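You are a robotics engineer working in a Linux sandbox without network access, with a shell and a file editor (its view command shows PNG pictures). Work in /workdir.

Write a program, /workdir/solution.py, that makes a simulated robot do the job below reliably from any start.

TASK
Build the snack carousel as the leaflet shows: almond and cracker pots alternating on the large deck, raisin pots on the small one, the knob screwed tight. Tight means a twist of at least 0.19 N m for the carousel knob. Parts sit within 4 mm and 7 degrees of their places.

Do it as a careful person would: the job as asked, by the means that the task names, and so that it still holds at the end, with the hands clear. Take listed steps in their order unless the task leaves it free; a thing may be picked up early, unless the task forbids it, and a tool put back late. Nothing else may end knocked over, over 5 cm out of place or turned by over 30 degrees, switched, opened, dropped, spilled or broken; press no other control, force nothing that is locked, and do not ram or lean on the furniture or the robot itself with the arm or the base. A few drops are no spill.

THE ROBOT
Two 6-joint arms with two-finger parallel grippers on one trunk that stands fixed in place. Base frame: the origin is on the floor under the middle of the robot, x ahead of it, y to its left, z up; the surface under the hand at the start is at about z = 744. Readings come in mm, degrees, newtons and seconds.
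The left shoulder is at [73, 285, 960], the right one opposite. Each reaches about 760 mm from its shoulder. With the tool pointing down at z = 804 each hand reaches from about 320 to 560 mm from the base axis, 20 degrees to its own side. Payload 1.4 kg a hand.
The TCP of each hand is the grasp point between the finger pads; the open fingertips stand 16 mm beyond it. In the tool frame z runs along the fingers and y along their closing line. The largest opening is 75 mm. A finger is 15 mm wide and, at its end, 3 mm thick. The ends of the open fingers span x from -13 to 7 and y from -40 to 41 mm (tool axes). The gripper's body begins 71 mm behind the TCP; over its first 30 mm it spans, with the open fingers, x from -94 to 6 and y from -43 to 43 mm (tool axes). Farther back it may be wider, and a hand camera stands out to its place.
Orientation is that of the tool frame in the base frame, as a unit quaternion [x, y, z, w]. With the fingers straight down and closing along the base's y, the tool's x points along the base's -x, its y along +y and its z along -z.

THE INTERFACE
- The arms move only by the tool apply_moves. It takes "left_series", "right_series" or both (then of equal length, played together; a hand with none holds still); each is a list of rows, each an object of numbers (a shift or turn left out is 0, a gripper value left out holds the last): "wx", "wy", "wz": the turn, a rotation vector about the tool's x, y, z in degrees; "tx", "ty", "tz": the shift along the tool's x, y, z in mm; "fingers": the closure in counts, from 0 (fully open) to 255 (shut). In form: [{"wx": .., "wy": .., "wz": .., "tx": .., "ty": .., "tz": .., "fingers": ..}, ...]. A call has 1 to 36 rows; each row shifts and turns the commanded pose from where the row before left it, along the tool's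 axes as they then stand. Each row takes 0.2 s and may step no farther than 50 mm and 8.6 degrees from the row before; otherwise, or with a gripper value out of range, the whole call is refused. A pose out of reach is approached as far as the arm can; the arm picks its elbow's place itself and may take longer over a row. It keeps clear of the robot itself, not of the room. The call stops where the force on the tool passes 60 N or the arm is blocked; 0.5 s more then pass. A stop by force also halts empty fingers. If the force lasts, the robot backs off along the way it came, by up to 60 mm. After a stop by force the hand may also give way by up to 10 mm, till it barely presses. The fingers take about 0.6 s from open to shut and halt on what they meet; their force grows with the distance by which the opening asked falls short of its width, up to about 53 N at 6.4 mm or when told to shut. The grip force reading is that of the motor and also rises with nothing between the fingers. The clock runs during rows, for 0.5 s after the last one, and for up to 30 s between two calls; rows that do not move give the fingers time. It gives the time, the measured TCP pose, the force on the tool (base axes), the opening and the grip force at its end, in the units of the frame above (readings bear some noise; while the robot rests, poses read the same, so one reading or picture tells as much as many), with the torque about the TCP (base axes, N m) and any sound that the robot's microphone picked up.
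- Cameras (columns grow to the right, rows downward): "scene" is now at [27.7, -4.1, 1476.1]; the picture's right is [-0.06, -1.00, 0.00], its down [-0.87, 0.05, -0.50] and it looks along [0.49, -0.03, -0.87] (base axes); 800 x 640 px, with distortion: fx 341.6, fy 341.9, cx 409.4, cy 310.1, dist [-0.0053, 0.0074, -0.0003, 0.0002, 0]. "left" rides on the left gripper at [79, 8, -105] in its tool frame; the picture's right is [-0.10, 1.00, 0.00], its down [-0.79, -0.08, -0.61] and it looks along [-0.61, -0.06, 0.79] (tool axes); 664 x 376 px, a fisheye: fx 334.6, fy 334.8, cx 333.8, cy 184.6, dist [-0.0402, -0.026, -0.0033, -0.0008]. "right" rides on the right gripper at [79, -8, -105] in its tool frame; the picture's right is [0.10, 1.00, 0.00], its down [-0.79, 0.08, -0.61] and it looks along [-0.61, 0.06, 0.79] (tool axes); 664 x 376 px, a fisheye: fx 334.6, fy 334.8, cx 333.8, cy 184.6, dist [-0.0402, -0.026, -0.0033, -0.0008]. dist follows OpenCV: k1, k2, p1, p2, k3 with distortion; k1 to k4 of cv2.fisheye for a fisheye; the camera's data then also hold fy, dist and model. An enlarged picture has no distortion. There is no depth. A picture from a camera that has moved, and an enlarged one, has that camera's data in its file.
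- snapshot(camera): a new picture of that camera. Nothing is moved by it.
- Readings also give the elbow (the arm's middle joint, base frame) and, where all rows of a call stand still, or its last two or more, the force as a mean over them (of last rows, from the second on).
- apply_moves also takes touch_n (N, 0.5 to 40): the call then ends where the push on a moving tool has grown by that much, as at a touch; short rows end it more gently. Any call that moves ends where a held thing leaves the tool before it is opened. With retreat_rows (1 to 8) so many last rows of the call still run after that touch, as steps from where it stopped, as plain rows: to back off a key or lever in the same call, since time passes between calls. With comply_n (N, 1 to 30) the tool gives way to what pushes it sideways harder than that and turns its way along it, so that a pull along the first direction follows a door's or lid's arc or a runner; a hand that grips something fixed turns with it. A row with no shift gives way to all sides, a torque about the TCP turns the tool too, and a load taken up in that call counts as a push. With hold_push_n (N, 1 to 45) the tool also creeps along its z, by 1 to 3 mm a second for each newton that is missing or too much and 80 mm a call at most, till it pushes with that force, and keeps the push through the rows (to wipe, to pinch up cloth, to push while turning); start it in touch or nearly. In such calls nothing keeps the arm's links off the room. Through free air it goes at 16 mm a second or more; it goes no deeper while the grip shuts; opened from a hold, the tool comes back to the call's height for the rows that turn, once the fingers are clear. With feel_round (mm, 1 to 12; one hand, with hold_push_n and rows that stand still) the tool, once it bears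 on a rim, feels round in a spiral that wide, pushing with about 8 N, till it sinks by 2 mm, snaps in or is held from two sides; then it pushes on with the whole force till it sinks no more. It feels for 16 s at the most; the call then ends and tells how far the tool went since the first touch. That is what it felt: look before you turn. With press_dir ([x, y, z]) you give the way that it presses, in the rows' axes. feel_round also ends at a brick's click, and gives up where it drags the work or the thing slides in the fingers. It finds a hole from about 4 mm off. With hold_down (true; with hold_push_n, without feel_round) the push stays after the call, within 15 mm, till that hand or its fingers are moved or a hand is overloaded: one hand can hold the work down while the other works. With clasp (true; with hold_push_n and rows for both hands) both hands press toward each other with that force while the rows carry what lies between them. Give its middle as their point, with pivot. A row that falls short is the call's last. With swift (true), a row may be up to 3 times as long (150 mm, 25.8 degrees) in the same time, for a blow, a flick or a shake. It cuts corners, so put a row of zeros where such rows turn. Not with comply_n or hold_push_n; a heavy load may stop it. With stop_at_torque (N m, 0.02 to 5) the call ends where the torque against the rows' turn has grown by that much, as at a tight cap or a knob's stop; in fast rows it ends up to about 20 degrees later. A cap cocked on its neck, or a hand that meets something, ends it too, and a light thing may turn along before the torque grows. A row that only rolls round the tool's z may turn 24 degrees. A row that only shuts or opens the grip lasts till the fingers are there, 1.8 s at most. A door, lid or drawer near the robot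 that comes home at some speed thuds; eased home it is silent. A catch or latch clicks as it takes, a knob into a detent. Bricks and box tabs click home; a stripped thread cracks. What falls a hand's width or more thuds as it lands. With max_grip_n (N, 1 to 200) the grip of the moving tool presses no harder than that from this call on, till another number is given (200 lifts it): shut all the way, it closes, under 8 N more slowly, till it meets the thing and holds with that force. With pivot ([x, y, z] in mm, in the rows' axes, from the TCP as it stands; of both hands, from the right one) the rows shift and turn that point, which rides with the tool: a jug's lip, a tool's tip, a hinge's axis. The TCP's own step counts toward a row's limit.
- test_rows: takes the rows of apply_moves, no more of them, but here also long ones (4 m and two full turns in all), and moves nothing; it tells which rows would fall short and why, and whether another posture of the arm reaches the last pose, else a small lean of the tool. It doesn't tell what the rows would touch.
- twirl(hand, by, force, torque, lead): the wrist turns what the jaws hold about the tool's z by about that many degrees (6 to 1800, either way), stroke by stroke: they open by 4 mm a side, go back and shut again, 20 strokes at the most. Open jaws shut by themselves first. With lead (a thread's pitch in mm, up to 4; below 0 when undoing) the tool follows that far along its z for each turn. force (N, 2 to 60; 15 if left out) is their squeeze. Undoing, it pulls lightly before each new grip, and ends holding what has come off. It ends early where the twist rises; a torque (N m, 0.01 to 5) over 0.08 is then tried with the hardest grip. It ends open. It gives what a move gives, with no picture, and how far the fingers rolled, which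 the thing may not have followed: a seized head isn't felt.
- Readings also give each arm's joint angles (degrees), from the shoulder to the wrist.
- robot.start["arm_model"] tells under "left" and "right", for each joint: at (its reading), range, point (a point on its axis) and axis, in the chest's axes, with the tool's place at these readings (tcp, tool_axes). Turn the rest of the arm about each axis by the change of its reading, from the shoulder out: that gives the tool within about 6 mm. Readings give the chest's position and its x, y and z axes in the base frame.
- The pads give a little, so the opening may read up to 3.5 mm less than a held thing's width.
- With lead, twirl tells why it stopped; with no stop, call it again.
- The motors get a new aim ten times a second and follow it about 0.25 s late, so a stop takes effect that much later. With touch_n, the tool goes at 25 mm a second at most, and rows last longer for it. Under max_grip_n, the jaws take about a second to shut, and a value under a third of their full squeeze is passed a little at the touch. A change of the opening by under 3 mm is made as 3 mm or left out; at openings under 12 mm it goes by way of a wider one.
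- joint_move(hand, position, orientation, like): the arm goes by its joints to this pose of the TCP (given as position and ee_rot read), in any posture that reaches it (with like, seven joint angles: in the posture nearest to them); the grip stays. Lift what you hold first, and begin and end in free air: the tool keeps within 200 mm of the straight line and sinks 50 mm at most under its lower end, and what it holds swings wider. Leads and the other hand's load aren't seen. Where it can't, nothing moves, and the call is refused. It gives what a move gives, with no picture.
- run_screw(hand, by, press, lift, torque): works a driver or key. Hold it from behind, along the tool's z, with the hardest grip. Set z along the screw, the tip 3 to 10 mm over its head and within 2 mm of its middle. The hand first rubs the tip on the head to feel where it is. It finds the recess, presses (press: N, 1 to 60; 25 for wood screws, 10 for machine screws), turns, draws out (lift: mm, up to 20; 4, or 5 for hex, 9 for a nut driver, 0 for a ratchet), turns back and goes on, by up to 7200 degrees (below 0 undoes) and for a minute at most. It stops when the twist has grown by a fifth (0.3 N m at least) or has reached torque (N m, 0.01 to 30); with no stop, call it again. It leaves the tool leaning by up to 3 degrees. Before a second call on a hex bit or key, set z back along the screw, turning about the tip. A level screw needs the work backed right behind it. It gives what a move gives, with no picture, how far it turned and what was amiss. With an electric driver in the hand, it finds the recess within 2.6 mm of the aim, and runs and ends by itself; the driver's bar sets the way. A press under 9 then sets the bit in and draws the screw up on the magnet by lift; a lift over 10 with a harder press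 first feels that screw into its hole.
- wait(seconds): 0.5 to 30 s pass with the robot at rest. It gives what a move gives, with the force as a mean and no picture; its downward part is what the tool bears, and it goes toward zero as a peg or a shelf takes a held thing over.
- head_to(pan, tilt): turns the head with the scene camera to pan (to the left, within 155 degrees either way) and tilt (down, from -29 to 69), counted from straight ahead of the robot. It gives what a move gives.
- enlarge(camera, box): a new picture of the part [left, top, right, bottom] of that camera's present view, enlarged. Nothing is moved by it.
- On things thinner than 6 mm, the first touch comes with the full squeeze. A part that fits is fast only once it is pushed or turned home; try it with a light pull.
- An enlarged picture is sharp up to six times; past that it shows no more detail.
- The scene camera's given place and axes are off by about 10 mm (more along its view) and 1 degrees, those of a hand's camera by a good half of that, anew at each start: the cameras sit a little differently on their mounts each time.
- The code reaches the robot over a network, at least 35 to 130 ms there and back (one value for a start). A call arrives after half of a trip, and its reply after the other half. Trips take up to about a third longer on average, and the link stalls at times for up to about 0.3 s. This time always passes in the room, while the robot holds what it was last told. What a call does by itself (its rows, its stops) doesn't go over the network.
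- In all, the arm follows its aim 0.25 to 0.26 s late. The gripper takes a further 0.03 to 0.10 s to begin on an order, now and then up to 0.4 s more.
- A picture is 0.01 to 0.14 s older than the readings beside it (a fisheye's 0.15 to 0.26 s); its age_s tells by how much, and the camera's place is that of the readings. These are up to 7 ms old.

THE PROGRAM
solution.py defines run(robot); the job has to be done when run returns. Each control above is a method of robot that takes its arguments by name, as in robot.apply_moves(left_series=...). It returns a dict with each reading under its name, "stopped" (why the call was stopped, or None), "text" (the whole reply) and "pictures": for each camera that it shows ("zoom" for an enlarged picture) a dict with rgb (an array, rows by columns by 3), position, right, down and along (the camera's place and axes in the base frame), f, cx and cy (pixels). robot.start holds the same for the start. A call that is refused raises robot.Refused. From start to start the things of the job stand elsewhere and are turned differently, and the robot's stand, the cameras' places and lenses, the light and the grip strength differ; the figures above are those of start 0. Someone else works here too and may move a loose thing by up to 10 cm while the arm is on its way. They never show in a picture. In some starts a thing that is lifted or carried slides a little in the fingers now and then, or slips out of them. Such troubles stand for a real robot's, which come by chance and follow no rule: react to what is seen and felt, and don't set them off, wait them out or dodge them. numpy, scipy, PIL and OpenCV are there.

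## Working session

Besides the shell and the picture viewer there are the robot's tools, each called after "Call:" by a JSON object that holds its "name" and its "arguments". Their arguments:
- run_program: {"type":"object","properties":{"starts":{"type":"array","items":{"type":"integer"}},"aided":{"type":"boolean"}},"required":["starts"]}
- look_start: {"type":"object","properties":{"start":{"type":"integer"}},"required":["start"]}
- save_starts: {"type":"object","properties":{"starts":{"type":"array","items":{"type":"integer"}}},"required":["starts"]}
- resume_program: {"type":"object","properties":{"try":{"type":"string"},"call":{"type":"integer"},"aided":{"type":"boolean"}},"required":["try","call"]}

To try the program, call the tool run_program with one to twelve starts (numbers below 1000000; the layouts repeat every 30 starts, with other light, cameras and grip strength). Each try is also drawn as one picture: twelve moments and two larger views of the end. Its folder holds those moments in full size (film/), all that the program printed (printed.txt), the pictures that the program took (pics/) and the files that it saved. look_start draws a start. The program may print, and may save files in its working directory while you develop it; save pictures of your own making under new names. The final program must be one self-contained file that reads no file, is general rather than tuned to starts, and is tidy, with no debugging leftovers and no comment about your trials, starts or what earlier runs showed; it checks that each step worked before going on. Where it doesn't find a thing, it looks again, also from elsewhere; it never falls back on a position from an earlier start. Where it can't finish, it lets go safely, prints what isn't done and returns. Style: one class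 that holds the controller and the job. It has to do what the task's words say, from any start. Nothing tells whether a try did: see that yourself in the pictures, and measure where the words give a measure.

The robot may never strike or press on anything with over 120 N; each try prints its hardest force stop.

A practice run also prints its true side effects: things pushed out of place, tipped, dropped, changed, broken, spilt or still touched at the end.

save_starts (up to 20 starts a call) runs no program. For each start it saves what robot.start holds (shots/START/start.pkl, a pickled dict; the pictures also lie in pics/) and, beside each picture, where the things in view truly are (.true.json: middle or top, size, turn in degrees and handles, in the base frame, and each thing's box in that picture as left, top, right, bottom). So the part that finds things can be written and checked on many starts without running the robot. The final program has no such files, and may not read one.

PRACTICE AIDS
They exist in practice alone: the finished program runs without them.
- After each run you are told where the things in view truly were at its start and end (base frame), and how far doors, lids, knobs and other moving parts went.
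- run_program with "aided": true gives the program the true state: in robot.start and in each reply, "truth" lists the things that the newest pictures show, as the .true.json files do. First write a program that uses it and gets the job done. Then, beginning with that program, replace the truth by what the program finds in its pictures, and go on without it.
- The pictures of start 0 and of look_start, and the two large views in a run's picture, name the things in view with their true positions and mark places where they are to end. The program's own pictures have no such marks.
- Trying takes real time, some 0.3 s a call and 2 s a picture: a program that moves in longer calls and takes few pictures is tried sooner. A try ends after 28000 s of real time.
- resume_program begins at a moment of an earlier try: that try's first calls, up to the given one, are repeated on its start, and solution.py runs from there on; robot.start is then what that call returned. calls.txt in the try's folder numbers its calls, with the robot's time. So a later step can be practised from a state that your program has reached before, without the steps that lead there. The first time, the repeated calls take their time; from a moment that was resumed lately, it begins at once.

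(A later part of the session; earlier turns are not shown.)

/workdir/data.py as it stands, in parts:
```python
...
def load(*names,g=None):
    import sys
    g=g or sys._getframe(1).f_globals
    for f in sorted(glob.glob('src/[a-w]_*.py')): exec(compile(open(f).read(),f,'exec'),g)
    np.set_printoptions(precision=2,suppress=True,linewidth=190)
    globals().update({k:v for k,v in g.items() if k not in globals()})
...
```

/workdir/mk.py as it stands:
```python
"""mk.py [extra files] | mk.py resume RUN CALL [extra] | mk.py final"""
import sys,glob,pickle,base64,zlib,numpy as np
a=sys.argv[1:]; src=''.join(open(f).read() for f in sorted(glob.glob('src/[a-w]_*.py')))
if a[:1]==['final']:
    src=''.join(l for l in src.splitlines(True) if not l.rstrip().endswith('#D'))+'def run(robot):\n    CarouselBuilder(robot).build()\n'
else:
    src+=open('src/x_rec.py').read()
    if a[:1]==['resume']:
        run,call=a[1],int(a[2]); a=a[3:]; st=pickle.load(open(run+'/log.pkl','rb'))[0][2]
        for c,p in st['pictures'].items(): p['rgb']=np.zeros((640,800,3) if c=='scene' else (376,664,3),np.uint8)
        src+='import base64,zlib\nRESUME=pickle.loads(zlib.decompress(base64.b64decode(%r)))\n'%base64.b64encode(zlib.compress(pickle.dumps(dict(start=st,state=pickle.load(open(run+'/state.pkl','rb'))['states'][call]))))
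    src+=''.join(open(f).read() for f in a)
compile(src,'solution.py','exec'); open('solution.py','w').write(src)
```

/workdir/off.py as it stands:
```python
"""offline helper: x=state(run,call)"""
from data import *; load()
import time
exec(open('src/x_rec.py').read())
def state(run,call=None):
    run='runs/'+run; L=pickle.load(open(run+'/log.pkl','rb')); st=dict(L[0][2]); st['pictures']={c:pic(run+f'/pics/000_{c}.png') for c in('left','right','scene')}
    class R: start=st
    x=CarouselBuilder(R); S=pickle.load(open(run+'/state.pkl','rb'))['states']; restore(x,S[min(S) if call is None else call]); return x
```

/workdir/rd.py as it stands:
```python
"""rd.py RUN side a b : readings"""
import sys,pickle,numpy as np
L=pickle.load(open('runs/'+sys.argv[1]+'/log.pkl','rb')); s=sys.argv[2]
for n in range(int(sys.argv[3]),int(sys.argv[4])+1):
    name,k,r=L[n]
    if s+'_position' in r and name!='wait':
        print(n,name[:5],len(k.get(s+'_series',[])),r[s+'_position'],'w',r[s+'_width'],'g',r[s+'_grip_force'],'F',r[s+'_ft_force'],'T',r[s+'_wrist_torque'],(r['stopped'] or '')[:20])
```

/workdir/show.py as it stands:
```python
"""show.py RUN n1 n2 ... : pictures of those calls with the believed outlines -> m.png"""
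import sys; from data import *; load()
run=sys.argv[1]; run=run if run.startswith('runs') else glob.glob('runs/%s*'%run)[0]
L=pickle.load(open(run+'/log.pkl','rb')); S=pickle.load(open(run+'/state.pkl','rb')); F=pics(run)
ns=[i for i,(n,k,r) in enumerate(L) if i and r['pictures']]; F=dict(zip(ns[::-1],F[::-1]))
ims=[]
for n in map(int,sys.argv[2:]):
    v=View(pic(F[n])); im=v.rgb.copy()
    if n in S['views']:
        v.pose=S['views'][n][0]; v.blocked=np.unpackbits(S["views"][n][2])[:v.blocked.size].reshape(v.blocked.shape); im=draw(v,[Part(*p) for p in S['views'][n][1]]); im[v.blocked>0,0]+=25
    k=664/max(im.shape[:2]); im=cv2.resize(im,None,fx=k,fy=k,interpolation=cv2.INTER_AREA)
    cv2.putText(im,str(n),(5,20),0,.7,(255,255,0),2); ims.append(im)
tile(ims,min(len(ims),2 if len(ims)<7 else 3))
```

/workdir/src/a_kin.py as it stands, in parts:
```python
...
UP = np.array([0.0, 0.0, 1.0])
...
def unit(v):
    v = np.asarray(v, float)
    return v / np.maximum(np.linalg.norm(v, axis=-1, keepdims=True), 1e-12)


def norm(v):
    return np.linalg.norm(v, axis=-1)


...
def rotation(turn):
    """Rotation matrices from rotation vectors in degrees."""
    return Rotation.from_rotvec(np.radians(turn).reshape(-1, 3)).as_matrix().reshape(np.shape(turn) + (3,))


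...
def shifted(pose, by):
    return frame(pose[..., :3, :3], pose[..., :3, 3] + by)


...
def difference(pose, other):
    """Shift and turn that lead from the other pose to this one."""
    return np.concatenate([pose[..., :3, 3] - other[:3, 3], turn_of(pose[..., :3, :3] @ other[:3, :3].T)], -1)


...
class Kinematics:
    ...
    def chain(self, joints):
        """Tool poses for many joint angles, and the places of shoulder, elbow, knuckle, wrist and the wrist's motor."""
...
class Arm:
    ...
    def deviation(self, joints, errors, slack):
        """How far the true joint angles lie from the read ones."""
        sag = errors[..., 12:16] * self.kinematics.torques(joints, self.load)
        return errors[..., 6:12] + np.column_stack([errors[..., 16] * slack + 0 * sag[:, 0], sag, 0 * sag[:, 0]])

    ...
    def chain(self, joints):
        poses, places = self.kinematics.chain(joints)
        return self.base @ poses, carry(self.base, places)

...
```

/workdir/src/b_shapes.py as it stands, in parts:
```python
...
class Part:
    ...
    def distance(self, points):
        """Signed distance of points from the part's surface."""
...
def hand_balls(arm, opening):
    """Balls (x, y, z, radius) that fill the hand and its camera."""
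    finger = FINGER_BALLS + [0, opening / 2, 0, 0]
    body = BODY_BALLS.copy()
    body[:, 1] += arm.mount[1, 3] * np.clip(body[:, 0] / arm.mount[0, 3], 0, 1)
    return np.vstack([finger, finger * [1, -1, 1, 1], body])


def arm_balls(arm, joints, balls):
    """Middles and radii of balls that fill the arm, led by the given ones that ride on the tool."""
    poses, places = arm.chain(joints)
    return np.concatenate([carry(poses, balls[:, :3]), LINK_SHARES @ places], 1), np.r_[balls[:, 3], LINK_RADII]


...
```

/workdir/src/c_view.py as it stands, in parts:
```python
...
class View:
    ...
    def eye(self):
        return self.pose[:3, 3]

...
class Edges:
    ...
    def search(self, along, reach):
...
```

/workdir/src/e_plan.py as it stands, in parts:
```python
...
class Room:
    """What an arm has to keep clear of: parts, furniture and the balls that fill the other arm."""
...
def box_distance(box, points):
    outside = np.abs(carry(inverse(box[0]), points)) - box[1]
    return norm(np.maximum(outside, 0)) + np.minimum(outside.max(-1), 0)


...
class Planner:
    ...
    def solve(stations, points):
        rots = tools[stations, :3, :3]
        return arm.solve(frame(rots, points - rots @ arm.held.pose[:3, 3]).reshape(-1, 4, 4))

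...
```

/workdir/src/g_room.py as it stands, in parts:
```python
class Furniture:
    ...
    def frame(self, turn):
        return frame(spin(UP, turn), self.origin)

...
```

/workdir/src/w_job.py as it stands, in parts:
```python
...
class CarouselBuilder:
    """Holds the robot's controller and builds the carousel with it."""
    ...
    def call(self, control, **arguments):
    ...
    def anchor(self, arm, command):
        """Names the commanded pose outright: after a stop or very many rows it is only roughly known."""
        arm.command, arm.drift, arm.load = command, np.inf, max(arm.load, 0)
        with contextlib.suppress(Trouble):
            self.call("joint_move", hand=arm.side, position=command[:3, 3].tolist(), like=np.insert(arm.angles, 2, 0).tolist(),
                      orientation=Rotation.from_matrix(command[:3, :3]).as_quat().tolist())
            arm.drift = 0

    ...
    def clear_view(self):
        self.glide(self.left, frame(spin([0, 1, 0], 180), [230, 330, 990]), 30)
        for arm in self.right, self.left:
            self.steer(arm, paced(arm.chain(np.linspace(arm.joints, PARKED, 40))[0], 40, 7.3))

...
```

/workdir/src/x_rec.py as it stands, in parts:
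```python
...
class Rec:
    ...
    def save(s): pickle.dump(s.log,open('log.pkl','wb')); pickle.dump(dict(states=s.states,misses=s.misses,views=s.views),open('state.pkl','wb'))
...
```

View /workdir/m.png

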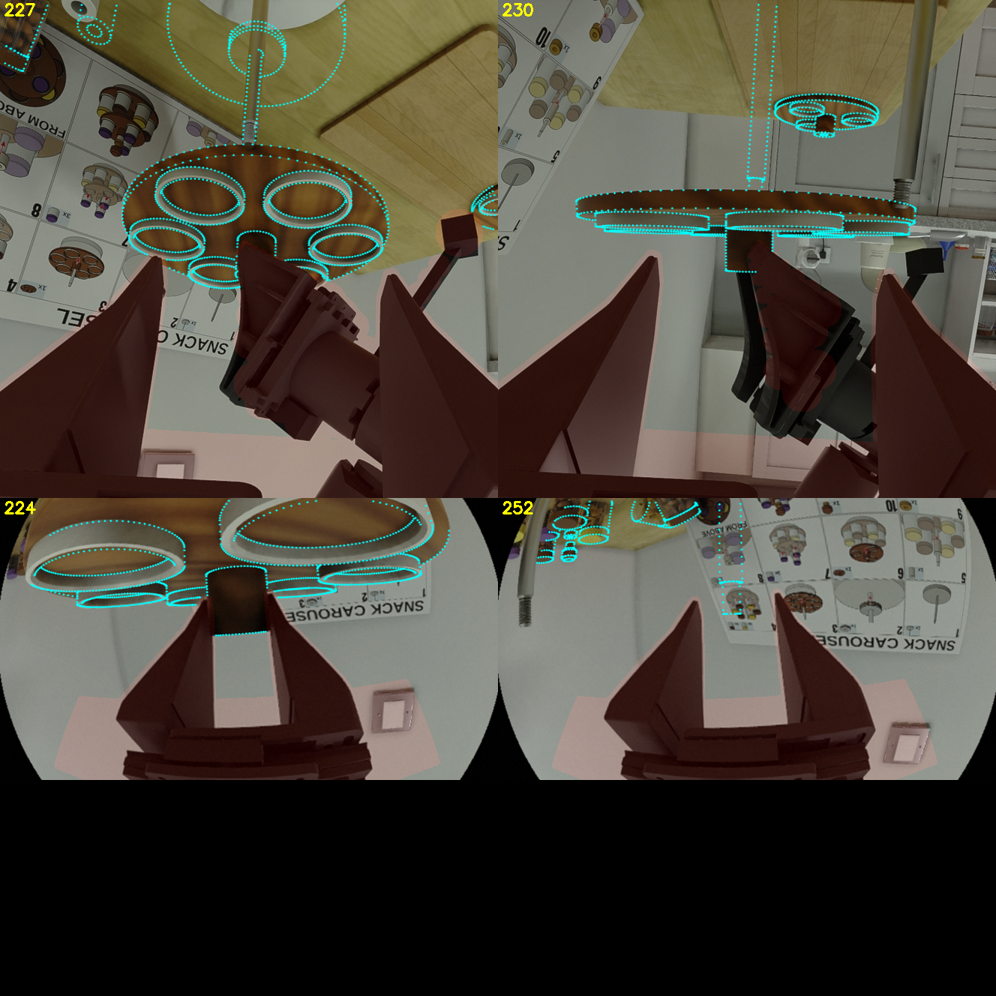

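```bash
cd /workdir && sed -n '60,90p' runs/024_start110/printed.txt | grep "see" | cut -c1-150; python3 rd.py 024_start110 left 186 217 | cut -c1-120; python3 show.py 024_start110 175 178 189 202 205 212; python3 -c "
from PIL import Image; i=Image.open('/workdir/m.png'); i.resize((i.width*2//3,i.height*2//3)).save('/workdir/m.png')"
```

```text
   see 150 + foot 0.83/0.46 [-2.8 -1.3 -0.3] low 0.59 bearing
   see 153 + foot 0.69/0.73 [0.7 0.8 0.2] 
   see 156 + foot 0.78/0.71 [-0.4 -1.4  1. ] low 0.54 almond pot
   see 159 + foot 0.81/0.64 [-0.1  0.1 -0.2] low 0.48 almond pot
   see 163 + cracker pot 0.84/0.98 [ 0.4 -0.1  1.1] low 0.50 almond pot
   see 175 + large deck 0.00/0.00 [-0.5  0.  -0.7] low 0.48 almond pot
   see 178 + large deck 0.00/0.00 [ 0.1 -0.5  0.1] low 0.36 almond pot
   see 172 + almond pot 0.88/0.64 [-0.8  0.6 -0.9] low 0.43 almond pot
   see 185 + cracker pot 0.78/1.00 [2.8 2.4 0. ] low 0.43 almond pot
   see 190 + short spacer 0.81/1.00 [ 0.6 -1.8  0.1] 
   see 202 + raisin pot 0.00/0.00 [-0.   0.3  0.1] low 0.54 almond pot
   see 205 + raisin pot 0.00/0.00 [-0.3  0.3 -0.2] 
   see 199 - cracker pot 0.49/0.58 [ 0. -0.  0.] low 0.19 cracker pot
   see 212 + short spacer 0.72/1.00 [-0.9  0.1  0.4] low 0.55 long spacer
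   see 215 + large deck 0.89/0.66 [-1.1 -0.6 -2.3] 
186 joint 0 [214.8, 339.2, 1165.3] w 75.1 g 0.1 F [0.6, -1.1, 1.0] T [-0.05, -0.01, -0.03] 
187 apply 0 [214.8, 339.2, 1165.3] w 75.1 g 0.1 F [0.0, -1.5, 1.1] T [0.04, -0.02, -0.01] 
188 apply 18 [430.1, 5.6, 794.7] w 37.4 g 0.0 F [-0.6, 1.0, 0.3] T [0.04, 0.01, -0.02] 
191 apply 4 [434.8, -0.3, 777.8] w 37.4 g 0.0 F [-0.7, 1.3, 1.7] T [0.05, 0.05, -0.02] 
192 apply 6 [436.2, -4.3, 758.0] w 37.4 g 0.1 F [3.5, -1.0, -0.8] T [0.01, 0.05, -0.04] 
193 apply 7 [436.3, -3.7, 756.4] w 24.9 g 20.7 F [0.3, -0.1, 0.5] T [0.08, 0.01, -0.02] 
194 apply 6 [435.5, -2.6, 796.9] w 24.9 g 20.7 F [1.6, -0.6, -2.3] T [-0.01, -0.04, -0.01] 
195 joint 0 [438.3, -3.5, 799.5] w 24.9 g 19.9 F [-3.0, 1.4, 0.3] T [0.02, -0.02, -0.03] 
196 apply 18 [429.4, -107.0, 771.3] w 24.9 g 19.9 F [1.3, 0.3, 1.9] T [-0.02, 0.07, 0.0] 
197 apply 1 [428.7, -107.6, 770.9] w 24.9 g 20.1 F [-0.9, 0.9, -0.1] T [0.01, 0.04, 0.0] 
200 apply 0 [428.8, -107.5, 770.9] w 24.9 g 20.7 F [-0.4, 1.0, 1.2] T [0.01, 0.01, -0.01] 
203 apply 0 [428.7, -107.5, 770.9] w 24.9 g 20.1 F [-0.4, 0.3, 0.7] T [-0.01, -0.01, 0.01] 
206 apply 0 [428.7, -107.6, 770.9] w 24.9 g 20.1 F [0.5, 0.1, 0.1] T [-0.01, 0.01, -0.01] 
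207 apply 7 [428.0, -107.5, 752.6] w 24.9 g 20.6 F [-0.1, 0.4, 0.6] T [-0.04, 0.02, 0.0] 
208 apply 4 [427.8, -107.7, 752.6] w 24.9 g 20.2 F [-0.4, 0.8, 0.1] T [0.02, -0.02, -0.02] 
209 apply 3 [427.8, -107.6, 752.7] w 36.0 g 0.0 F [0.7, 0.3, 0.4] T [0.04, 0.04, 0.04] 
210 apply 6 [411.5, -106.8, 789.7] w 36.0 g 0.1 F [2.4, -1.3, -0.1] T [0.02, 0.01, -0.05] 
213 apply 16 [474.3, 322.4, 809.4] w 44.1 g 0.1 F [-3.4, 0.3, 1.0] T [0.0, -0.04, 0.04] 
216 apply 4 [477.4, 326.5, 790.8] w 44.1 g 0.1 F [0.0, -0.8, -0.6] T [0.0, 0.01, 0.07] 
217 apply 6 [484.4, 331.4, 770.9] w 44.1 g 0.0 F [0.4, -0.5, 0.9] T [0.03, 0.04, 0.03] Traceback (most recent call last):
  File "/workdir/show.py", line 8, in <module>
    v=View(pic(F[n])); im=v.rgb.copy()
               ~^^^
KeyError: 189
```

View /workdir/m.png

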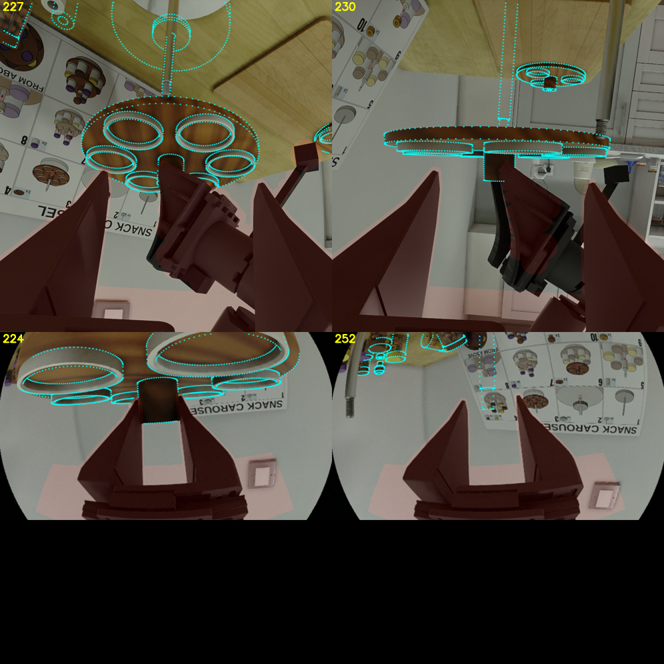

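```bash
cd /workdir && python3 show.py 024_start110 190 215 212 199 202 205; ls runs/024_start110/film; sed -n '186,232p' runs/024_start110/calls.txt | awk '{printf "%s:%s ",$1,$2}'; python3 -c "
from PIL import Image; import glob; i=Image.open('/workdir/m.png'); i=i.resize((i.width*2//3,i.height*2//3))
fs=sorted(glob.glob('runs/024_start110/film/*'))
M=Image.new('RGB',(i.width+600,i.height)); M.paste(i,(0,0))
for k,f in enumerate(fs[7:10]): M.paste(Image.open(f).crop((250,150,550,300+5)).resize((600,310)),(i.width,k*312))
M.save('/workdir/m.png')"
```

```text
00_0s.png
01_28s.png
02_55s.png
03_79s.png
04_103s.png
05_168s.png
06_271s.png
07_337s.png
08_439s.png
09_544s.png
10_693s.png
11_855s.png
186:394.0 187:397.8 188:402.1 189:403.2 190:403.4 191:404.9 192:406.9 193:409.6 194:411.5 195:412.4 196:416.7 197:417.5 198:418.7 199:418.8 200:422.3 201:423.4 202:423.6 203:426.1 204:427.2 205:427.3 206:432.0 207:434.6 208:436.0 209:437.2 210:439.0 211:440.1 212:440.2 213:446.1 214:447.3 215:447.5 216:449.1 217:450.9 218:451.9 219:454.4 220:455.8 221:461.6 222:463.2 223:464.3 224:464.4 225:467.9 226:469.0 227:469.1 228:472.4 229:473.5 230:473.6 231:477.7 232:481.3 
```

View /workdir/m.png

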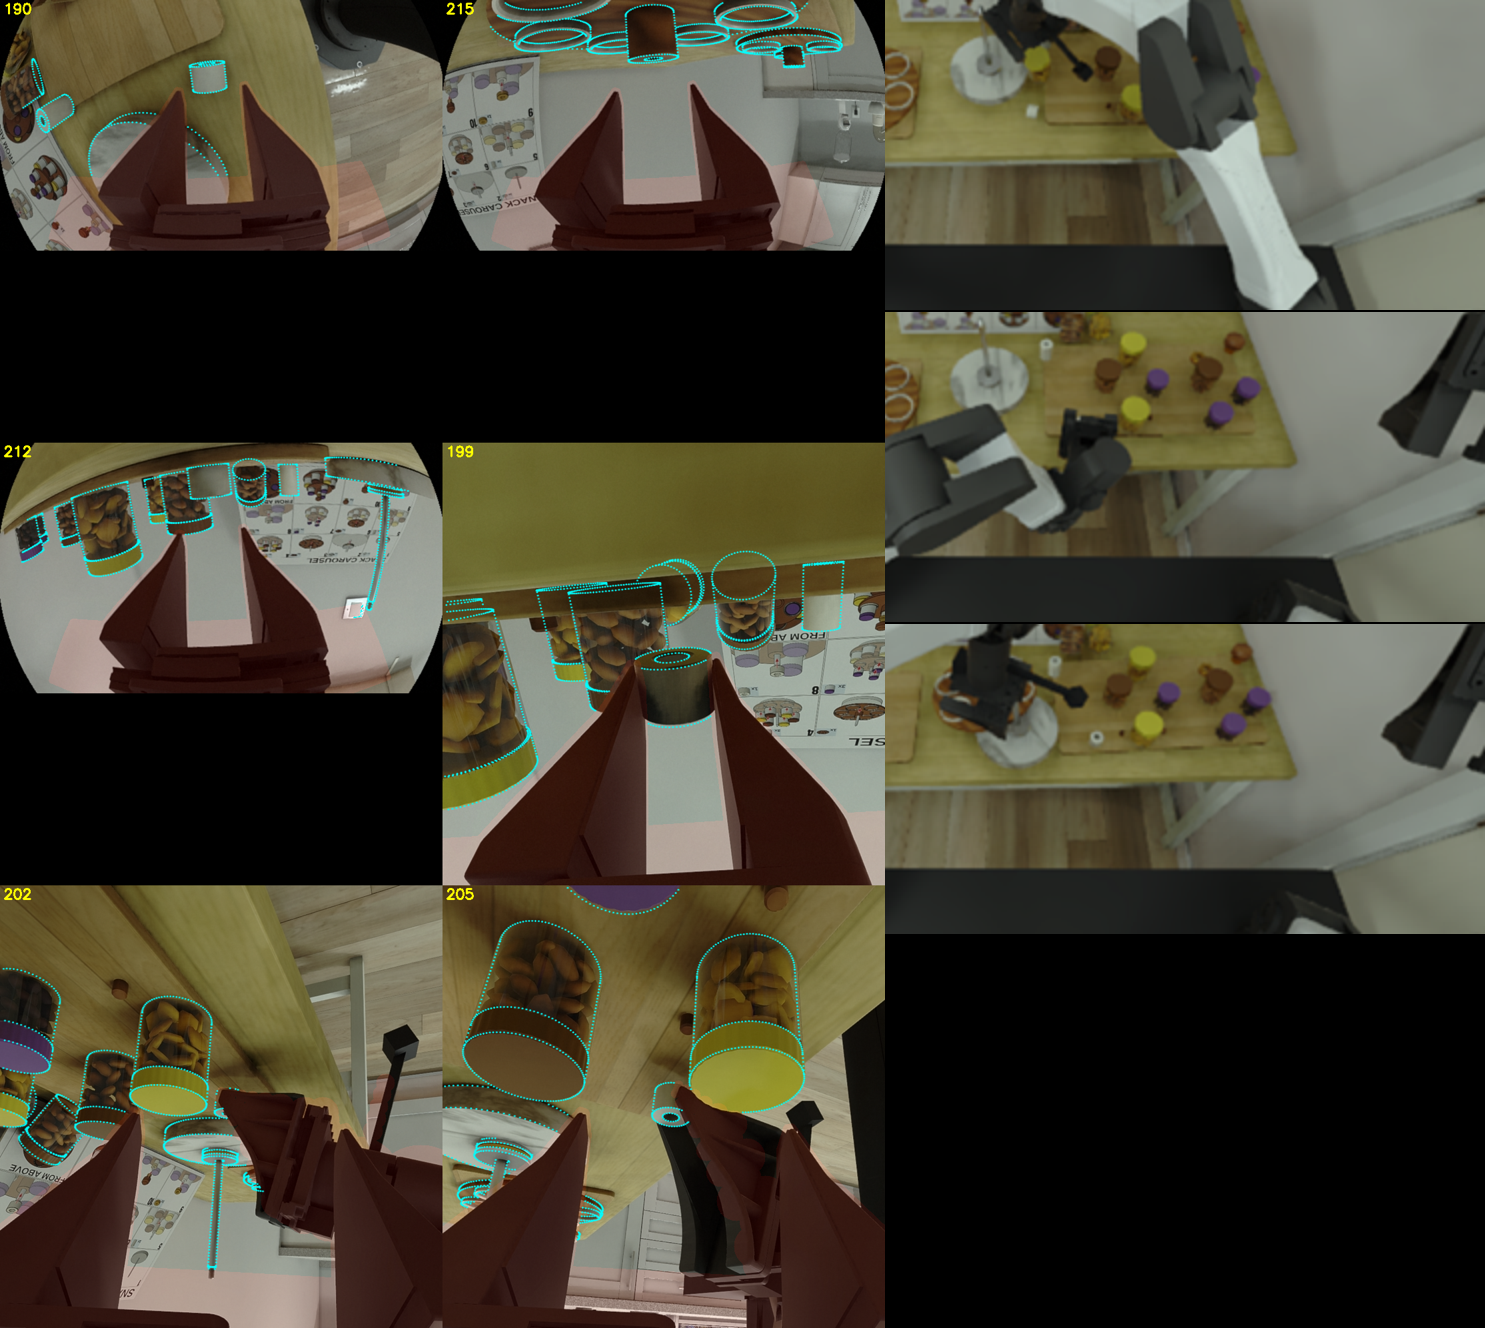

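```bash
cd /workdir && export OMP_NUM_THREADS=1 OPENBLAS_NUM_THREADS=1; cat cmdlog.py; cat > path.py <<'E'
"""path.py RUN statecall side call... : commanded paths against the model"""
from off import *
import sys
run=sys.argv[1]; x=state(run,int(sys.argv[2])); S=x.scene; arm=getattr(x,sys.argv[3]); L=pickle.load(open('runs/'+run+'/log.pkl','rb'))
def cmds(side):
    T=frame(Rotation.from_quat(L[0][2][side+'_ee_rot']).as_matrix(),L[0][2][side+'_position']); out={}
    for n,(name,k,r) in enumerate(L):
        if name=='joint_move' and k['hand']==side: T=frame(Rotation.from_quat(k['orientation']).as_matrix(),k['position'])
        if side+'_series' in k:
            out[n]=[]
            for w in k[side+'_series']:
                T=T@frame(rotation([w['wx'],w['wy'],w['wz']]),[w['tx'],w['ty'],w['tz']]); out[n].append(T)
    return out
C=cmds(arm.side); print('foot',S.foot.top)
for n in map(int,sys.argv[4:]):
    q=arm.kinematics.solve(np.array(C[n]))[0]; q=q+arm.deviation(q,arm.errors,0); T=arm.chain(q)[0]; M,R=arm_balls(arm,q,hand_balls(arm,L[n][2][arm.side+'_width']))
    print('call',n)
    for t,m,j in zip(T,M,q):
        d=S.foot.distance(m)-R; print(t[:3,3].round(),t[:3,2].round(1),j.round(),'gap %.0f ball %d/%d'%(d.min(),d.argmin(),len(d)),'post %.0f'%norm((t[:3,3]-S.foot.top)[:2]))
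E
python3 path.py 024_start110 159 left 213 221
```

```text
from data import *; load()
def commanded(run):
    """per apply_moves call: index, side, rows, commanded joints (all rows), read joints, commanded pose, reading"""
    L=pickle.load(open(run+'/log.pkl','rb')); st=dict(pickle.load(open('shots/0/start.pkl','rb'))); st.update({k:v for k,v in L[0][2].items() if k!='pictures'})
    A={h:Arm(h,st) for h in('left','right')}; out=[]
    for i,(n,k,r) in list(enumerate(L))[1:]:
        for h,a in A.items():
            if h+'_position' in r: a.read(r)
            if h+'_series' in k:
                P=[a.command]
                for row in k[h+'_series']: P.append(P[-1]@frame(rotation([row[x] for x in('wx','wy','wz')]),[row[x] for x in('tx','ty','tz')]))
                odd=bool(r['stopped'] or 'hold_push_n' in k); a.command=a.reading if odd else P[-1]
                out.append(dict(i=i,side=h,n=len(P)-1,odd=odd,qc=a.kinematics.solve(np.array(P))[0],q=a.kinematics.solve(a.reading[None])[0][0],C=P[-1],C0=P[0],R=a.reading,F=a.force,T=a.torque,K=a.kinematics,w=a.width))
    return out
foot [542.6  91.1 941.5]
call 213
[ 415. -100.  815.] [ 1.  -0.1 -0.2] [ 62.  51. 109. -46. 142.  19.] gap 128 ball 2/109 post 230
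[423. -86. 830.] [ 1.  -0.1 -0.2] [ 60.  47. 111. -43. 141.  19.] gap 120 ball 2/109 post 214
[440. -53. 831.] [ 1.  -0.  -0.3] [ 57.  45. 113. -42. 141.  21.] gap 90 ball 2/109 post 177
[454. -18. 831.] [ 1.   0.  -0.3] [ 53.  43. 116. -41. 141.  23.] gap 68 ball 2/109 post 141
[465.  18. 832.] [ 0.9  0.1 -0.3] [ 49.  40. 119. -39. 140.  24.] gap 59 ball 2/109 post 107
[472.  54. 832.] [ 0.9  0.2 -0.3] [ 45.  38. 122. -38. 140.  26.] gap 54 ball 0/109 post 79
[477.  91. 831.] [ 0.9  0.2 -0.4] [ 41.  35. 125. -36. 140.  28.] gap 43 ball 31/109 post 66
[477. 128. 831.] [ 0.9  0.3 -0.4] [ 37.  33. 128. -34. 140.  30.] gap 41 ball 31/109 post 75
[475. 166. 830.] [ 0.8  0.4 -0.4] [ 33.  31. 131. -33. 139.  31.] gap 56 ball 33/109 post 101
[468. 202. 829.] [ 0.8  0.4 -0.4] [ 29.  28. 134. -31. 139.  33.] gap 62 ball 33/109 post 134
[458. 238. 827.] [ 0.8  0.5 -0.4] [ 25.  26. 137. -30. 139.  35.] gap 84 ball 33/109 post 170
[444. 273. 825.] [ 0.7  0.5 -0.5] [ 21.  23. 140. -28. 138.  37.] gap 114 ball 48/109 post 207
[427. 306. 823.] [ 0.6  0.6 -0.5] [ 16.  20. 144. -26. 138.  39.] gap 141 ball 56/109 post 244
[430. 324. 819.] [ 0.6  0.6 -0.5] [ 13.  21. 142. -25. 137.  39.] gap 149 ball 56/109 post 259
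[460. 327. 819.] [ 0.6  0.6 -0.5] [ 11.  26. 135. -23. 136.  37.] gap 138 ball 61/109 post 250
[475. 329. 818.] [ 0.6  0.6 -0.5] [ 11.  28. 132. -22. 136.  36.] gap 134 ball 61/109 post 247
call 221
[490. 335. 823.] [ 0.6  0.6 -0.5] [  9.  29. 131. -27. 135.  34.] gap 129 ball 95/109 post 249
[492. 328. 837.] [ 0.7  0.6 -0.5] [ 10.  26. 130. -25. 134.  33.] gap 132 ball 95/109 post 242
[496. 315. 853.] [ 0.7  0.5 -0.5] [ 11.  23. 130. -22. 132.  32.] gap 137 ball 95/109 post 229
[500. 301. 868.] [ 0.7  0.5 -0.5] [ 12.  21. 129. -20. 129.  30.] gap 142 ball 95/109 post 214
[503. 287. 883.] [ 0.7  0.4 -0.5] [ 13.  18. 128. -17. 127.  28.] gap 140 ball 82/109 post 200
[507. 273. 898.] [ 0.8  0.4 -0.5] [ 14.  16. 126. -15. 125.  27.] gap 133 ball 82/109 post 186
[510. 260. 913.] [ 0.8  0.3 -0.5] [ 15.  14. 125. -13. 122.  25.] gap 124 ball 61/109 post 172
[517. 247. 928.] [ 0.8  0.3 -0.5] [ 16.  14. 122. -10. 120.  23.] gap 115 ball 56/109 post 158
[529. 240. 936.] [ 0.8  0.2 -0.5] [ 15.  15. 119.  -8. 117.  21.] gap 107 ball 56/109 post 149
[545. 234. 948.] [ 0.8  0.2 -0.5] [ 15.  16. 114.  -7. 115.  19.] gap 102 ball 56/109 post 143
[562. 230. 958.] [ 0.9  0.2 -0.5] [ 14.  18. 110.  -5. 112.  17.] gap 100 ball 56/109 post 140
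[579. 225. 969.] [ 0.9  0.1 -0.5] [ 14.  20. 104.  -3. 110.  15.] gap 101 ball 56/109 post 139
[595. 220. 979.] [ 0.9  0.1 -0.5] [ 13.  23.  99.  -1. 107.  13.] gap 105 ball 56/109 post 140
[610. 214. 991.] [ 0.9  0.1 -0.5] [ 13.  25.  94.   1. 105.  11.] gap 111 ball 56/109 post 140
[ 620.  201. 1005.] [ 0.9  0.  -0.5] [ 13.  26.  89.   4. 102.   9.] gap 115 ball 56/109 post 135
[ 621.  187. 1024.] [ 0.9 -0.1 -0.4] [14. 25. 87.  5. 99.  7.] gap 121 ball 56/109 post 123
[ 611.  171. 1028.] [ 0.9 -0.1 -0.4] [15. 24. 89.  4. 98.  6.] gap 114 ball 52/109 post 105
[ 598.  155. 1029.] [ 0.9 -0.2 -0.4] [17. 21. 92.  3. 96.  5.] gap 104 ball 44/109 post 85
[ 584.  141. 1029.] [ 0.9 -0.2 -0.4] [19. 19. 96.  1. 96.  4.] gap 93 ball 36/109 post 65
[ 572.  125. 1029.] [ 0.9 -0.2 -0.4] [20. 17. 99. -1. 94.  3.] gap 83 ball 33/109 post 45
[ 563.  107. 1031.] [ 0.9 -0.3 -0.4] [ 22.  16. 101.  -3.  92.   2.] gap 81 ball 33/109 post 26
[ 553.   95. 1035.] [ 0.9 -0.3 -0.4] [ 23.  15. 102.  -4.  91.   1.] gap 84 ball 33/109 post 11
[ 548.   89. 1036.] [ 0.9 -0.4 -0.4] [ 24.  14. 103.  -4.  91.   1.] gap 86 ball 2/109 post 6
```

```bash
cd /workdir && export OMP_NUM_THREADS=1 OPENBLAS_NUM_THREADS=1; cat > body.py <<'E'
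from off import *
import re
def cmds(L,side):
    T=frame(Rotation.from_quat(L[0][2][side+'_ee_rot']).as_matrix(),L[0][2][side+'_position']); out={}
    for n,(name,k,r) in enumerate(L):
        if name=='joint_move' and k['hand']==side: T=frame(Rotation.from_quat(k['orientation']).as_matrix(),k['position'])
        if side+'_series' in k and name=='apply_moves':
            out[n]=[]
            for w in k[side+'_series']:
                T=T@frame(rotation([w['wx'],w['wy'],w['wz']]),[w['tx'],w['ty'],w['tz']]); out[n].append(T)
    return out
if __name__=='__main__':
  x=state('024_start35'); bad=[]; good=[]
  for a in x.arms: a.errors=0*a.errors
  for run in sorted(glob.glob('runs/02[14]_*')):
    L=pickle.load(open(run+'/log.pkl','rb')); last=None
    for a in x.arms:
        for n,T in cmds(L,a.side).items():
            r=L[n][2]; key=[k for k in r if 'out of reach' in k]; q=a.kinematics.solve(np.array(T))[0]
            if key:
                row=int(re.match(r'rows? (\d+)',r[key[0]])[1])-1; M,R=arm_balls(a,q[row][None],hand_balls(a,r[a.side+'_width'])); d=box_distance(Room.BODY[0],M[0])-R
                if 'body' in r[key[0]]: bad.append((a.side,q[row]))
                if last is None or norm(q[row]-last)>15: print(run[5:],n,a.side,r[key[0]][-52:],q[row].round(),T[row][:3,3].round(),'gap %.0f ball %d'%(d.min(),d.argmin()-len(d)),M[0,d.argmin()].round())
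                last=q[row]; q=q[:row]
            if not r['stopped']: good+=[(a.side,j) for j in q]
  pickle.dump((bad,good),open('body.pkl','wb')); print(len(bad),len(good))
E
python3 body.py
```

```text
024_start113 283 left  the robot's body; short by 12.0 mm and 2.0 degrees) [ 25. -43. 143.  43.  82.  -9.] [235. 200. 950.] gap 68 ball -76 [216. 165. 937.]
024_start113 340 left t the robot's body; short by 9.0 mm and 1.0 degrees) [-36. -57. 141.  83.  52. -83.] [165. 293. 961.] gap 45 ball -76 [141. 265. 942.]
024_start113 364 left  the robot's body; short by 14.0 mm and 3.0 degrees) [ 24. -45. 144.  44.  81.  -9.] [233. 204. 953.] gap 68 ball -76 [214. 169. 939.]
024_start113 380 left t the robot's body; short by 9.0 mm and 0.0 degrees) [ 71.  61.  59.  35. 130.  76.] [ 318. -222.  806.] gap 11 ball -14 [ 172. -231.  829.]
024_start35 500 left t the robot's body; short by 5.0 mm and 1.0 degrees) [ 44. -49. 142.  44.  98.   6.] [217. 174. 977.] gap 77 ball -76 [201. 139. 962.]
024_start49 228 left t the robot's body; short by 7.0 mm and 2.0 degrees) [ 42. -52. 138.  54.  91.  -3.] [193. 187. 988.] gap 76 ball -76 [171. 155. 972.]
024_start49 271 right  the robot's body; short by 10.0 mm and 5.0 degrees) [-44.  11. 153.  -7.  45. -35.] [ 306. -397.  793.] gap 31 ball -15 [ 181. -434.  827.]
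25 54956
```

```bash
cd /workdir && cat src/x9.py; cat > src/x11.py <<'E'
def run(robot):
    import re
    x=CarouselBuilder(robot); x.clear_view(); rng=np.random.default_rng(1); out=[]; t0=time.time()
    for a in x.arms: x.anchor(a,a.command); a.errors=0*a.errors
    for trial in range(1400):
        a=x.arms[trial%2]; K=a.kinematics
        while True:
            q=rng.uniform(K.limits[:,0]+4,K.limits[:,1]-4,(400,6)); q[:,0]=rng.uniform(-80,85,400); T=K.chain(q)[0]; M,R=arm_balls(a,q,hand_balls(a,75)); d=(box_distance(Room.BODY[0],M)-R).min(1)
            ok=(T[:,0,3]>130)&(T[:,2,3]>730)&(T[:,2,3]<1080)&(T[:,2,2]<0.1)&(K.solve(T)[1]>24)&(norm(K.solve(T)[0]-q)<1)
            ok&=(d<10)&(d>-30) if trial%6<4 else (d>30)&(norm((M[:,:-13]-K.base)[...,:2]).min(1)<70)
            if ok.any(): q=q[ok][0]; break
        goal=K.chain(q[None])[0][0]; away=unit((goal[:3,3]-K.base)*[1,1,0]+[150,0,0])*100; mid=shifted(goal,away); high=shifted(mid,(1050-mid[2,3])*UP)
        j=np.clip(K.solve(np.array([a.command,high,mid]))[0],*(K.limits+[3,-3]).T)
        J=np.vstack([np.linspace(j[0],j[1],7)[1:],np.linspace(j[1],j[2],4)[1:],np.linspace(j[2],q,21)[1:]]); P=K.chain(J)[0]
        steps=difference(np.linalg.solve([a.command,*P[:-1]],P),np.eye(4)).round(4).tolist()
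        try: r=robot.test_rows(**{a.side+'_series':[dict(zip(("tx","ty","tz","wx","wy","wz"),s)) for s in steps]})
        except robot.Refused as e: continue
        out.append((a.side,J,r['text']))
        if time.time()-t0>600: break
    pickle.dump(out,open('probe.pkl','wb')); print(len(out),out[0][2][:600])
E
python3 mk.py src/x11.py
```

```text
def _b(self): self.survey(0,57)
CarouselBuilder.build=_b
```

Call:
{"name": "run_program", "arguments": {"starts": [0], "aided": true}}

```text
start 0: the program crashed; ended at 3 s after 1 calls; force stops 0; side effects: none; picture: runs/025_start0/film.png
truly, at the start (base frame, mm): thrust bearing middle [370.0, -185.0, 758.0], turned -45.0 degrees; large deck middle [369.0, 238.0, 771.0], turned 172.0 degrees; almond pot middle [549.0, -137.0, 781.0], turned -126.0 degrees; cracker pot middle [531.0, -228.0, 781.0], turned 44.0 degrees; almond pot middle [390.0, -403.0, 781.0], turned 57.0 degrees; cracker pot middle [600.0, -303.0, 773.0], turned 165.0 degrees; almond pot middle [462.0, -233.0, 781.0], turned -116.0 degrees; cracker pot middle [426.0, -97.0, 776.0], turned -88.0 degrees; long spacer middle [394.0, -238.0, 772.0], turned -86.0 degrees; small deck middle [516.0, 486.0, 769.0], turned -49.0 degrees; raisin pot middle [553.0, -380.0, 775.0], turned 156.0 degrees; raisin pot middle [462.0, -313.0, 775.0], turned 91.0 degrees; raisin pot middle [466.0, -454.0, 775.0], turned -56.0 degrees; short spacer middle [347.0, -49.0, 753.0], turned 43.0 degrees; brass collar middle [393.0, -463.0, 757.0], turned 157.0 degrees; carousel knob middle [553.0, -473.0, 772.0], turned 112.0 degrees
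truly, at the end (base frame, mm): thrust bearing middle [370.0, -185.0, 758.0], turned -45.0 degrees; large deck middle [369.0, 238.0, 771.0], turned 172.0 degrees; almond pot middle [549.0, -137.0, 781.0], turned -126.0 degrees; cracker pot middle [531.0, -228.0, 781.0], turned 44.0 degrees; almond pot middle [390.0, -403.0, 781.0], turned 57.0 degrees; cracker pot middle [600.0, -303.0, 773.0], turned 165.0 degrees; almond pot middle [462.0, -233.0, 781.0], turned -116.0 degrees; cracker pot middle [426.0, -97.0, 776.0], turned -88.0 degrees; long spacer middle [394.0, -238.0, 772.0], turned -86.0 degrees; small deck middle [516.0, 486.0, 769.0], turned -49.0 degrees; raisin pot middle [553.0, -380.0, 775.0], turned 156.0 degrees; raisin pot middle [462.0, -313.0, 775.0], turned 91.0 degrees; raisin pot middle [466.0, -454.0, 775.0], turned -56.0 degrees; short spacer middle [347.0, -49.0, 753.0], turned 43.0 degrees; brass collar middle [393.0, -463.0, 757.0], turned 157.0 degrees; carousel knob middle [553.0, -473.0, 772.0], turned 112.0 degrees
Traceback (most recent call last):
  File "solution.py", line 2395, in run
    x=CarouselBuilder(robot); x.clear_view(); rng=np.random.default_rng(1); out=[]; t0=time.time()
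                              ~~~~~~~~~~~~^^
  File "solution.py", line 1792, in clear_view
    self.glide(self.left, frame(spin([0, 1, 0], 180), [230, 330, 990]), 30)
    ~~~~~~~~~~^^^^^^^^^^^^^^^^^^^^^^^^^^^^^^^^^^^^^^^^^^^^^^^^^^^^^^^^^^^^^
  File "solution.py", line 1736, in glide
    self.steer(arm, paced(np.array([start, *line_of_poses(start, tool, step, 5)]), step, 5), **options)
    ~~~~~~~~~~^^^^^^^^^^^^^^^^^^^^^^^^^^^^^^^^^^^^^^^^^^^^^^^^^^^^^^^^^^^^^^^^^^^^^^^^^^^^^^^^^^^^^^^^^
  File "solution.py", line 1732, in steer
    self.robot.misses.append((touching, len(tools), *difference(arm.tool, tools[-1]), *(arm.angles - expected), len(self.robot.log) - 1, arm.load))  #D
    ^^^^^^^^^^^^^^^^^^^^^^^^
AttributeError: 'function' object has no attribute 'append'
```

```bash
cd /workdir && sed -i 's/x=CarouselBuilder(robot); x.clear_view/x=CarouselBuilder(Rec(robot)); x.clear_view/' src/x11.py && python3 mk.py src/x11.py
```

```text
(no output)
```

Call:
{"name": "run_program", "arguments": {"starts": [0], "aided": true}}

```text
start 0: the program ran to its end; ended at 143 s after 1405 calls; force stops 0; side effects: none; picture: runs/026_start0/film.png
truly, at the start (base frame, mm): thrust bearing middle [370.0, -185.0, 758.0], turned -45.0 degrees; large deck middle [369.0, 238.0, 771.0], turned 172.0 degrees; almond pot middle [549.0, -137.0, 781.0], turned -126.0 degrees; cracker pot middle [531.0, -228.0, 781.0], turned 44.0 degrees; almond pot middle [390.0, -403.0, 781.0], turned 57.0 degrees; cracker pot middle [600.0, -303.0, 773.0], turned 165.0 degrees; almond pot middle [462.0, -233.0, 781.0], turned -116.0 degrees; cracker pot middle [426.0, -97.0, 776.0], turned -88.0 degrees; long spacer middle [394.0, -238.0, 772.0], turned -86.0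 degrees; small deck middle [516.0, 486.0, 769.0], turned -49.0 degrees; raisin pot middle [553.0, -380.0, 775.0], turned 156.0 degrees; raisin pot middle [462.0, -313.0, 775.0], turned 91.0 degrees; raisin pot middle [466.0, -454.0, 775.0], turned -56.0 degrees; short spacer middle [347.0, -49.0, 753.0], turned 43.0 degrees; brass collar middle [393.0, -463.0, 757.0], turned 157.0 degrees; carousel knob middle [553.0, -473.0, 772.0], turned 112.0 degrees
truly, at the end (base frame, mm): thrust bearing middle [370.0, -185.0, 758.0], turned -45.0 degrees; large deck middle [369.0, 238.0, 771.0], turned 172.0 degrees; almond pot middle [549.0, -137.0, 781.0], turned -126.0 degrees; cracker pot middle [531.0, -228.0, 781.0], turned 44.0 degrees; almond pot middle [390.0, -403.0, 781.0], turned 57.0 degrees; cracker pot middle [600.0, -303.0, 773.0], turned 165.0 degrees; almond pot middle [462.0, -233.0, 781.0], turned -116.0 degrees; cracker pot middle [426.0, -97.0, 776.0], turned -88.0 degrees; long spacer middle [394.0, -238.0, 772.0], turned -86.0 degrees; small deck middle [516.0, 486.0, 769.0], turned -49.0 degrees; raisin pot middle [553.0, -380.0, 775.0], turned 156.0 degrees; raisin pot middle [462.0, -313.0, 775.0], turned 91.0 degrees; raisin pot middle [466.0, -454.0, 775.0], turned -56.0 degrees; short spacer middle [347.0, -49.0, 753.0], turned 43.0 degrees; brass collar middle [393.0, -463.0, 757.0], turned 157.0 degrees; carousel knob middle [553.0, -473.0, 772.0], turned 112.0 degrees
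1400 left hand would fall short: row 28, 29 (row 28: the arm would meet the robot's body; short by 8.0 mm and 0.0 degrees; no clear posture reaches the last pose from here; it does with the tool turned by [3.0, 1.0, -15.0] degrees about the base axes)
```

```bash
cd /workdir && export OMP_NUM_THREADS=1 OPENBLAS_NUM_THREADS=1; python3 mk.py; cat > body2.py <<'E'
from off import *
import re,collections
import matplotlib; matplotlib.use('Agg'); import matplotlib.pyplot as plt
E
python3 -c "import matplotlib" 2>&1 | tail -1; cat > body2.py <<'E'
from off import *
import re,collections
x=state('024_start35')
for a in x.arms: a.errors=0*a.errors
P=pickle.load(open('runs/026_start0/probe.pkl','rb')); why=collections.Counter(); bad=[]; good=[]
for side,J,t in P:
    m=re.search(r'\(row (\d+): (.*?); short by ([\d.]+)',t); row=int(m[1])-1 if m else len(J); why[m and m[2]]+=1
    good+=[(side,j) for j in J[max(0,row-6):row]]
    if m and 'meet' in m[2] and row>9: bad.append((side,J[row],J[row-1],m[2],float(m[3])))
print(why,len(bad)); pickle.dump((bad,good),open('body2.pkl','wb'))
im=np.full((900,1500,3),255,np.uint8)
def dot(p,c):
    cv2.circle(im,(int(p[0]*1.5),int((1200-p[2])*1.5)),2,c,-1); cv2.circle(im,(int(550+abs(p[1])*1.5),int(500-p[0]*1.5)),2,c,-1)
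G=[]
for side,q,q0,w,s in bad:
    a=getattr(x,side); M,R=arm_balls(a,(q+q0)[None]/2,hand_balls(a,75)); M=M[0]; d=box_distance(Room.BODY[0],M)-R; i=d.argmin(); G.append((d[i],i-len(d),*M[i]))
    if d[i]<45: dot(M[i],(255,0,0) if d[i]>25 else (0,160,0) if d[i]>10 else (0,0,255) if d[i]>-5 else (0,0,0))
for z in range(700,1200,50): cv2.putText(im,str(z),(0,int((1200-z)*1.5)),0,.4,(0,0,0))
for v in range(0,350,50): cv2.putText(im,str(v),(int(v*1.5),880),0,.4,(0,0,0)); cv2.putText(im,str(v),(520,int(500-v*1.5)),0,.4,(0,0,0))
for v in range(0,600,50): cv2.putText(im,str(v),(int(550+v*1.5),560),0,.4,(0,0,0))
cv2.imwrite('m.png',im[...,::-1]); G=np.array(G)
for b in sorted(set(G[:,1])):
    g=G[G[:,1]==b,0]
    if len(g)>5: print(int(b),len(g),np.percentile(g,[5,25,50,75,95]))
E
python3 body2.py
```

```text
ModuleNotFoundError: No module named 'matplotlib'
Counter({"the arm would meet the robot's body": 787, None: 593, 'the arm would meet the other arm': 20}) 680
-107 18 [-14.6  -3.4  19.   45.4  68.4]
-100 6 [-12.6  -2.8   5.9  22.6  32.2]
-92 7 [-18.1  -9.    6.3  26.6  44.6]
-88 9 [-5.5  3.9 18.3 46.9 75.2]
-87 8 [-19.2  -6.2  -1.4   2.5  15.7]
-84 14 [-9.3  0.5 17.1 39.  72. ]
-83 27 [-10.1  -2.9   9.9  22.5  41.7]
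-79 44 [-12.3   0.    7.4  35.2  56.3]
-78 14 [-18.2   6.2  43.2  49.9  65.3]
-76 21 [-12.2   1.5  13.8  38.   76.9]
-60 7 [-26.  -23.1 -15.6 -10.7  15.4]
-56 10 [-24.5 -17.6  -9.3   6.6  50.2]
-53 13 [-15.3  -4.9   6.5  19.8  43.5]
-52 28 [-15.6  -1.9   7.3  13.5  48.4]
-48 31 [-14.4  -2.9   5.6  33.9  60.3]
-22 8 [-15.8  -5.8  -3.9   1.3   3.6]
-14 228 [-23.1  -2.9   9.8  48.3  82. ]
-13 21 [ 42.   56.3  64.9  85.9 100.3]
-5 23 [-10.4  -5.    2.8   9.2  33.2]
-3 24 [-14.2  -3.5   6.4  16.1  25.9]
```

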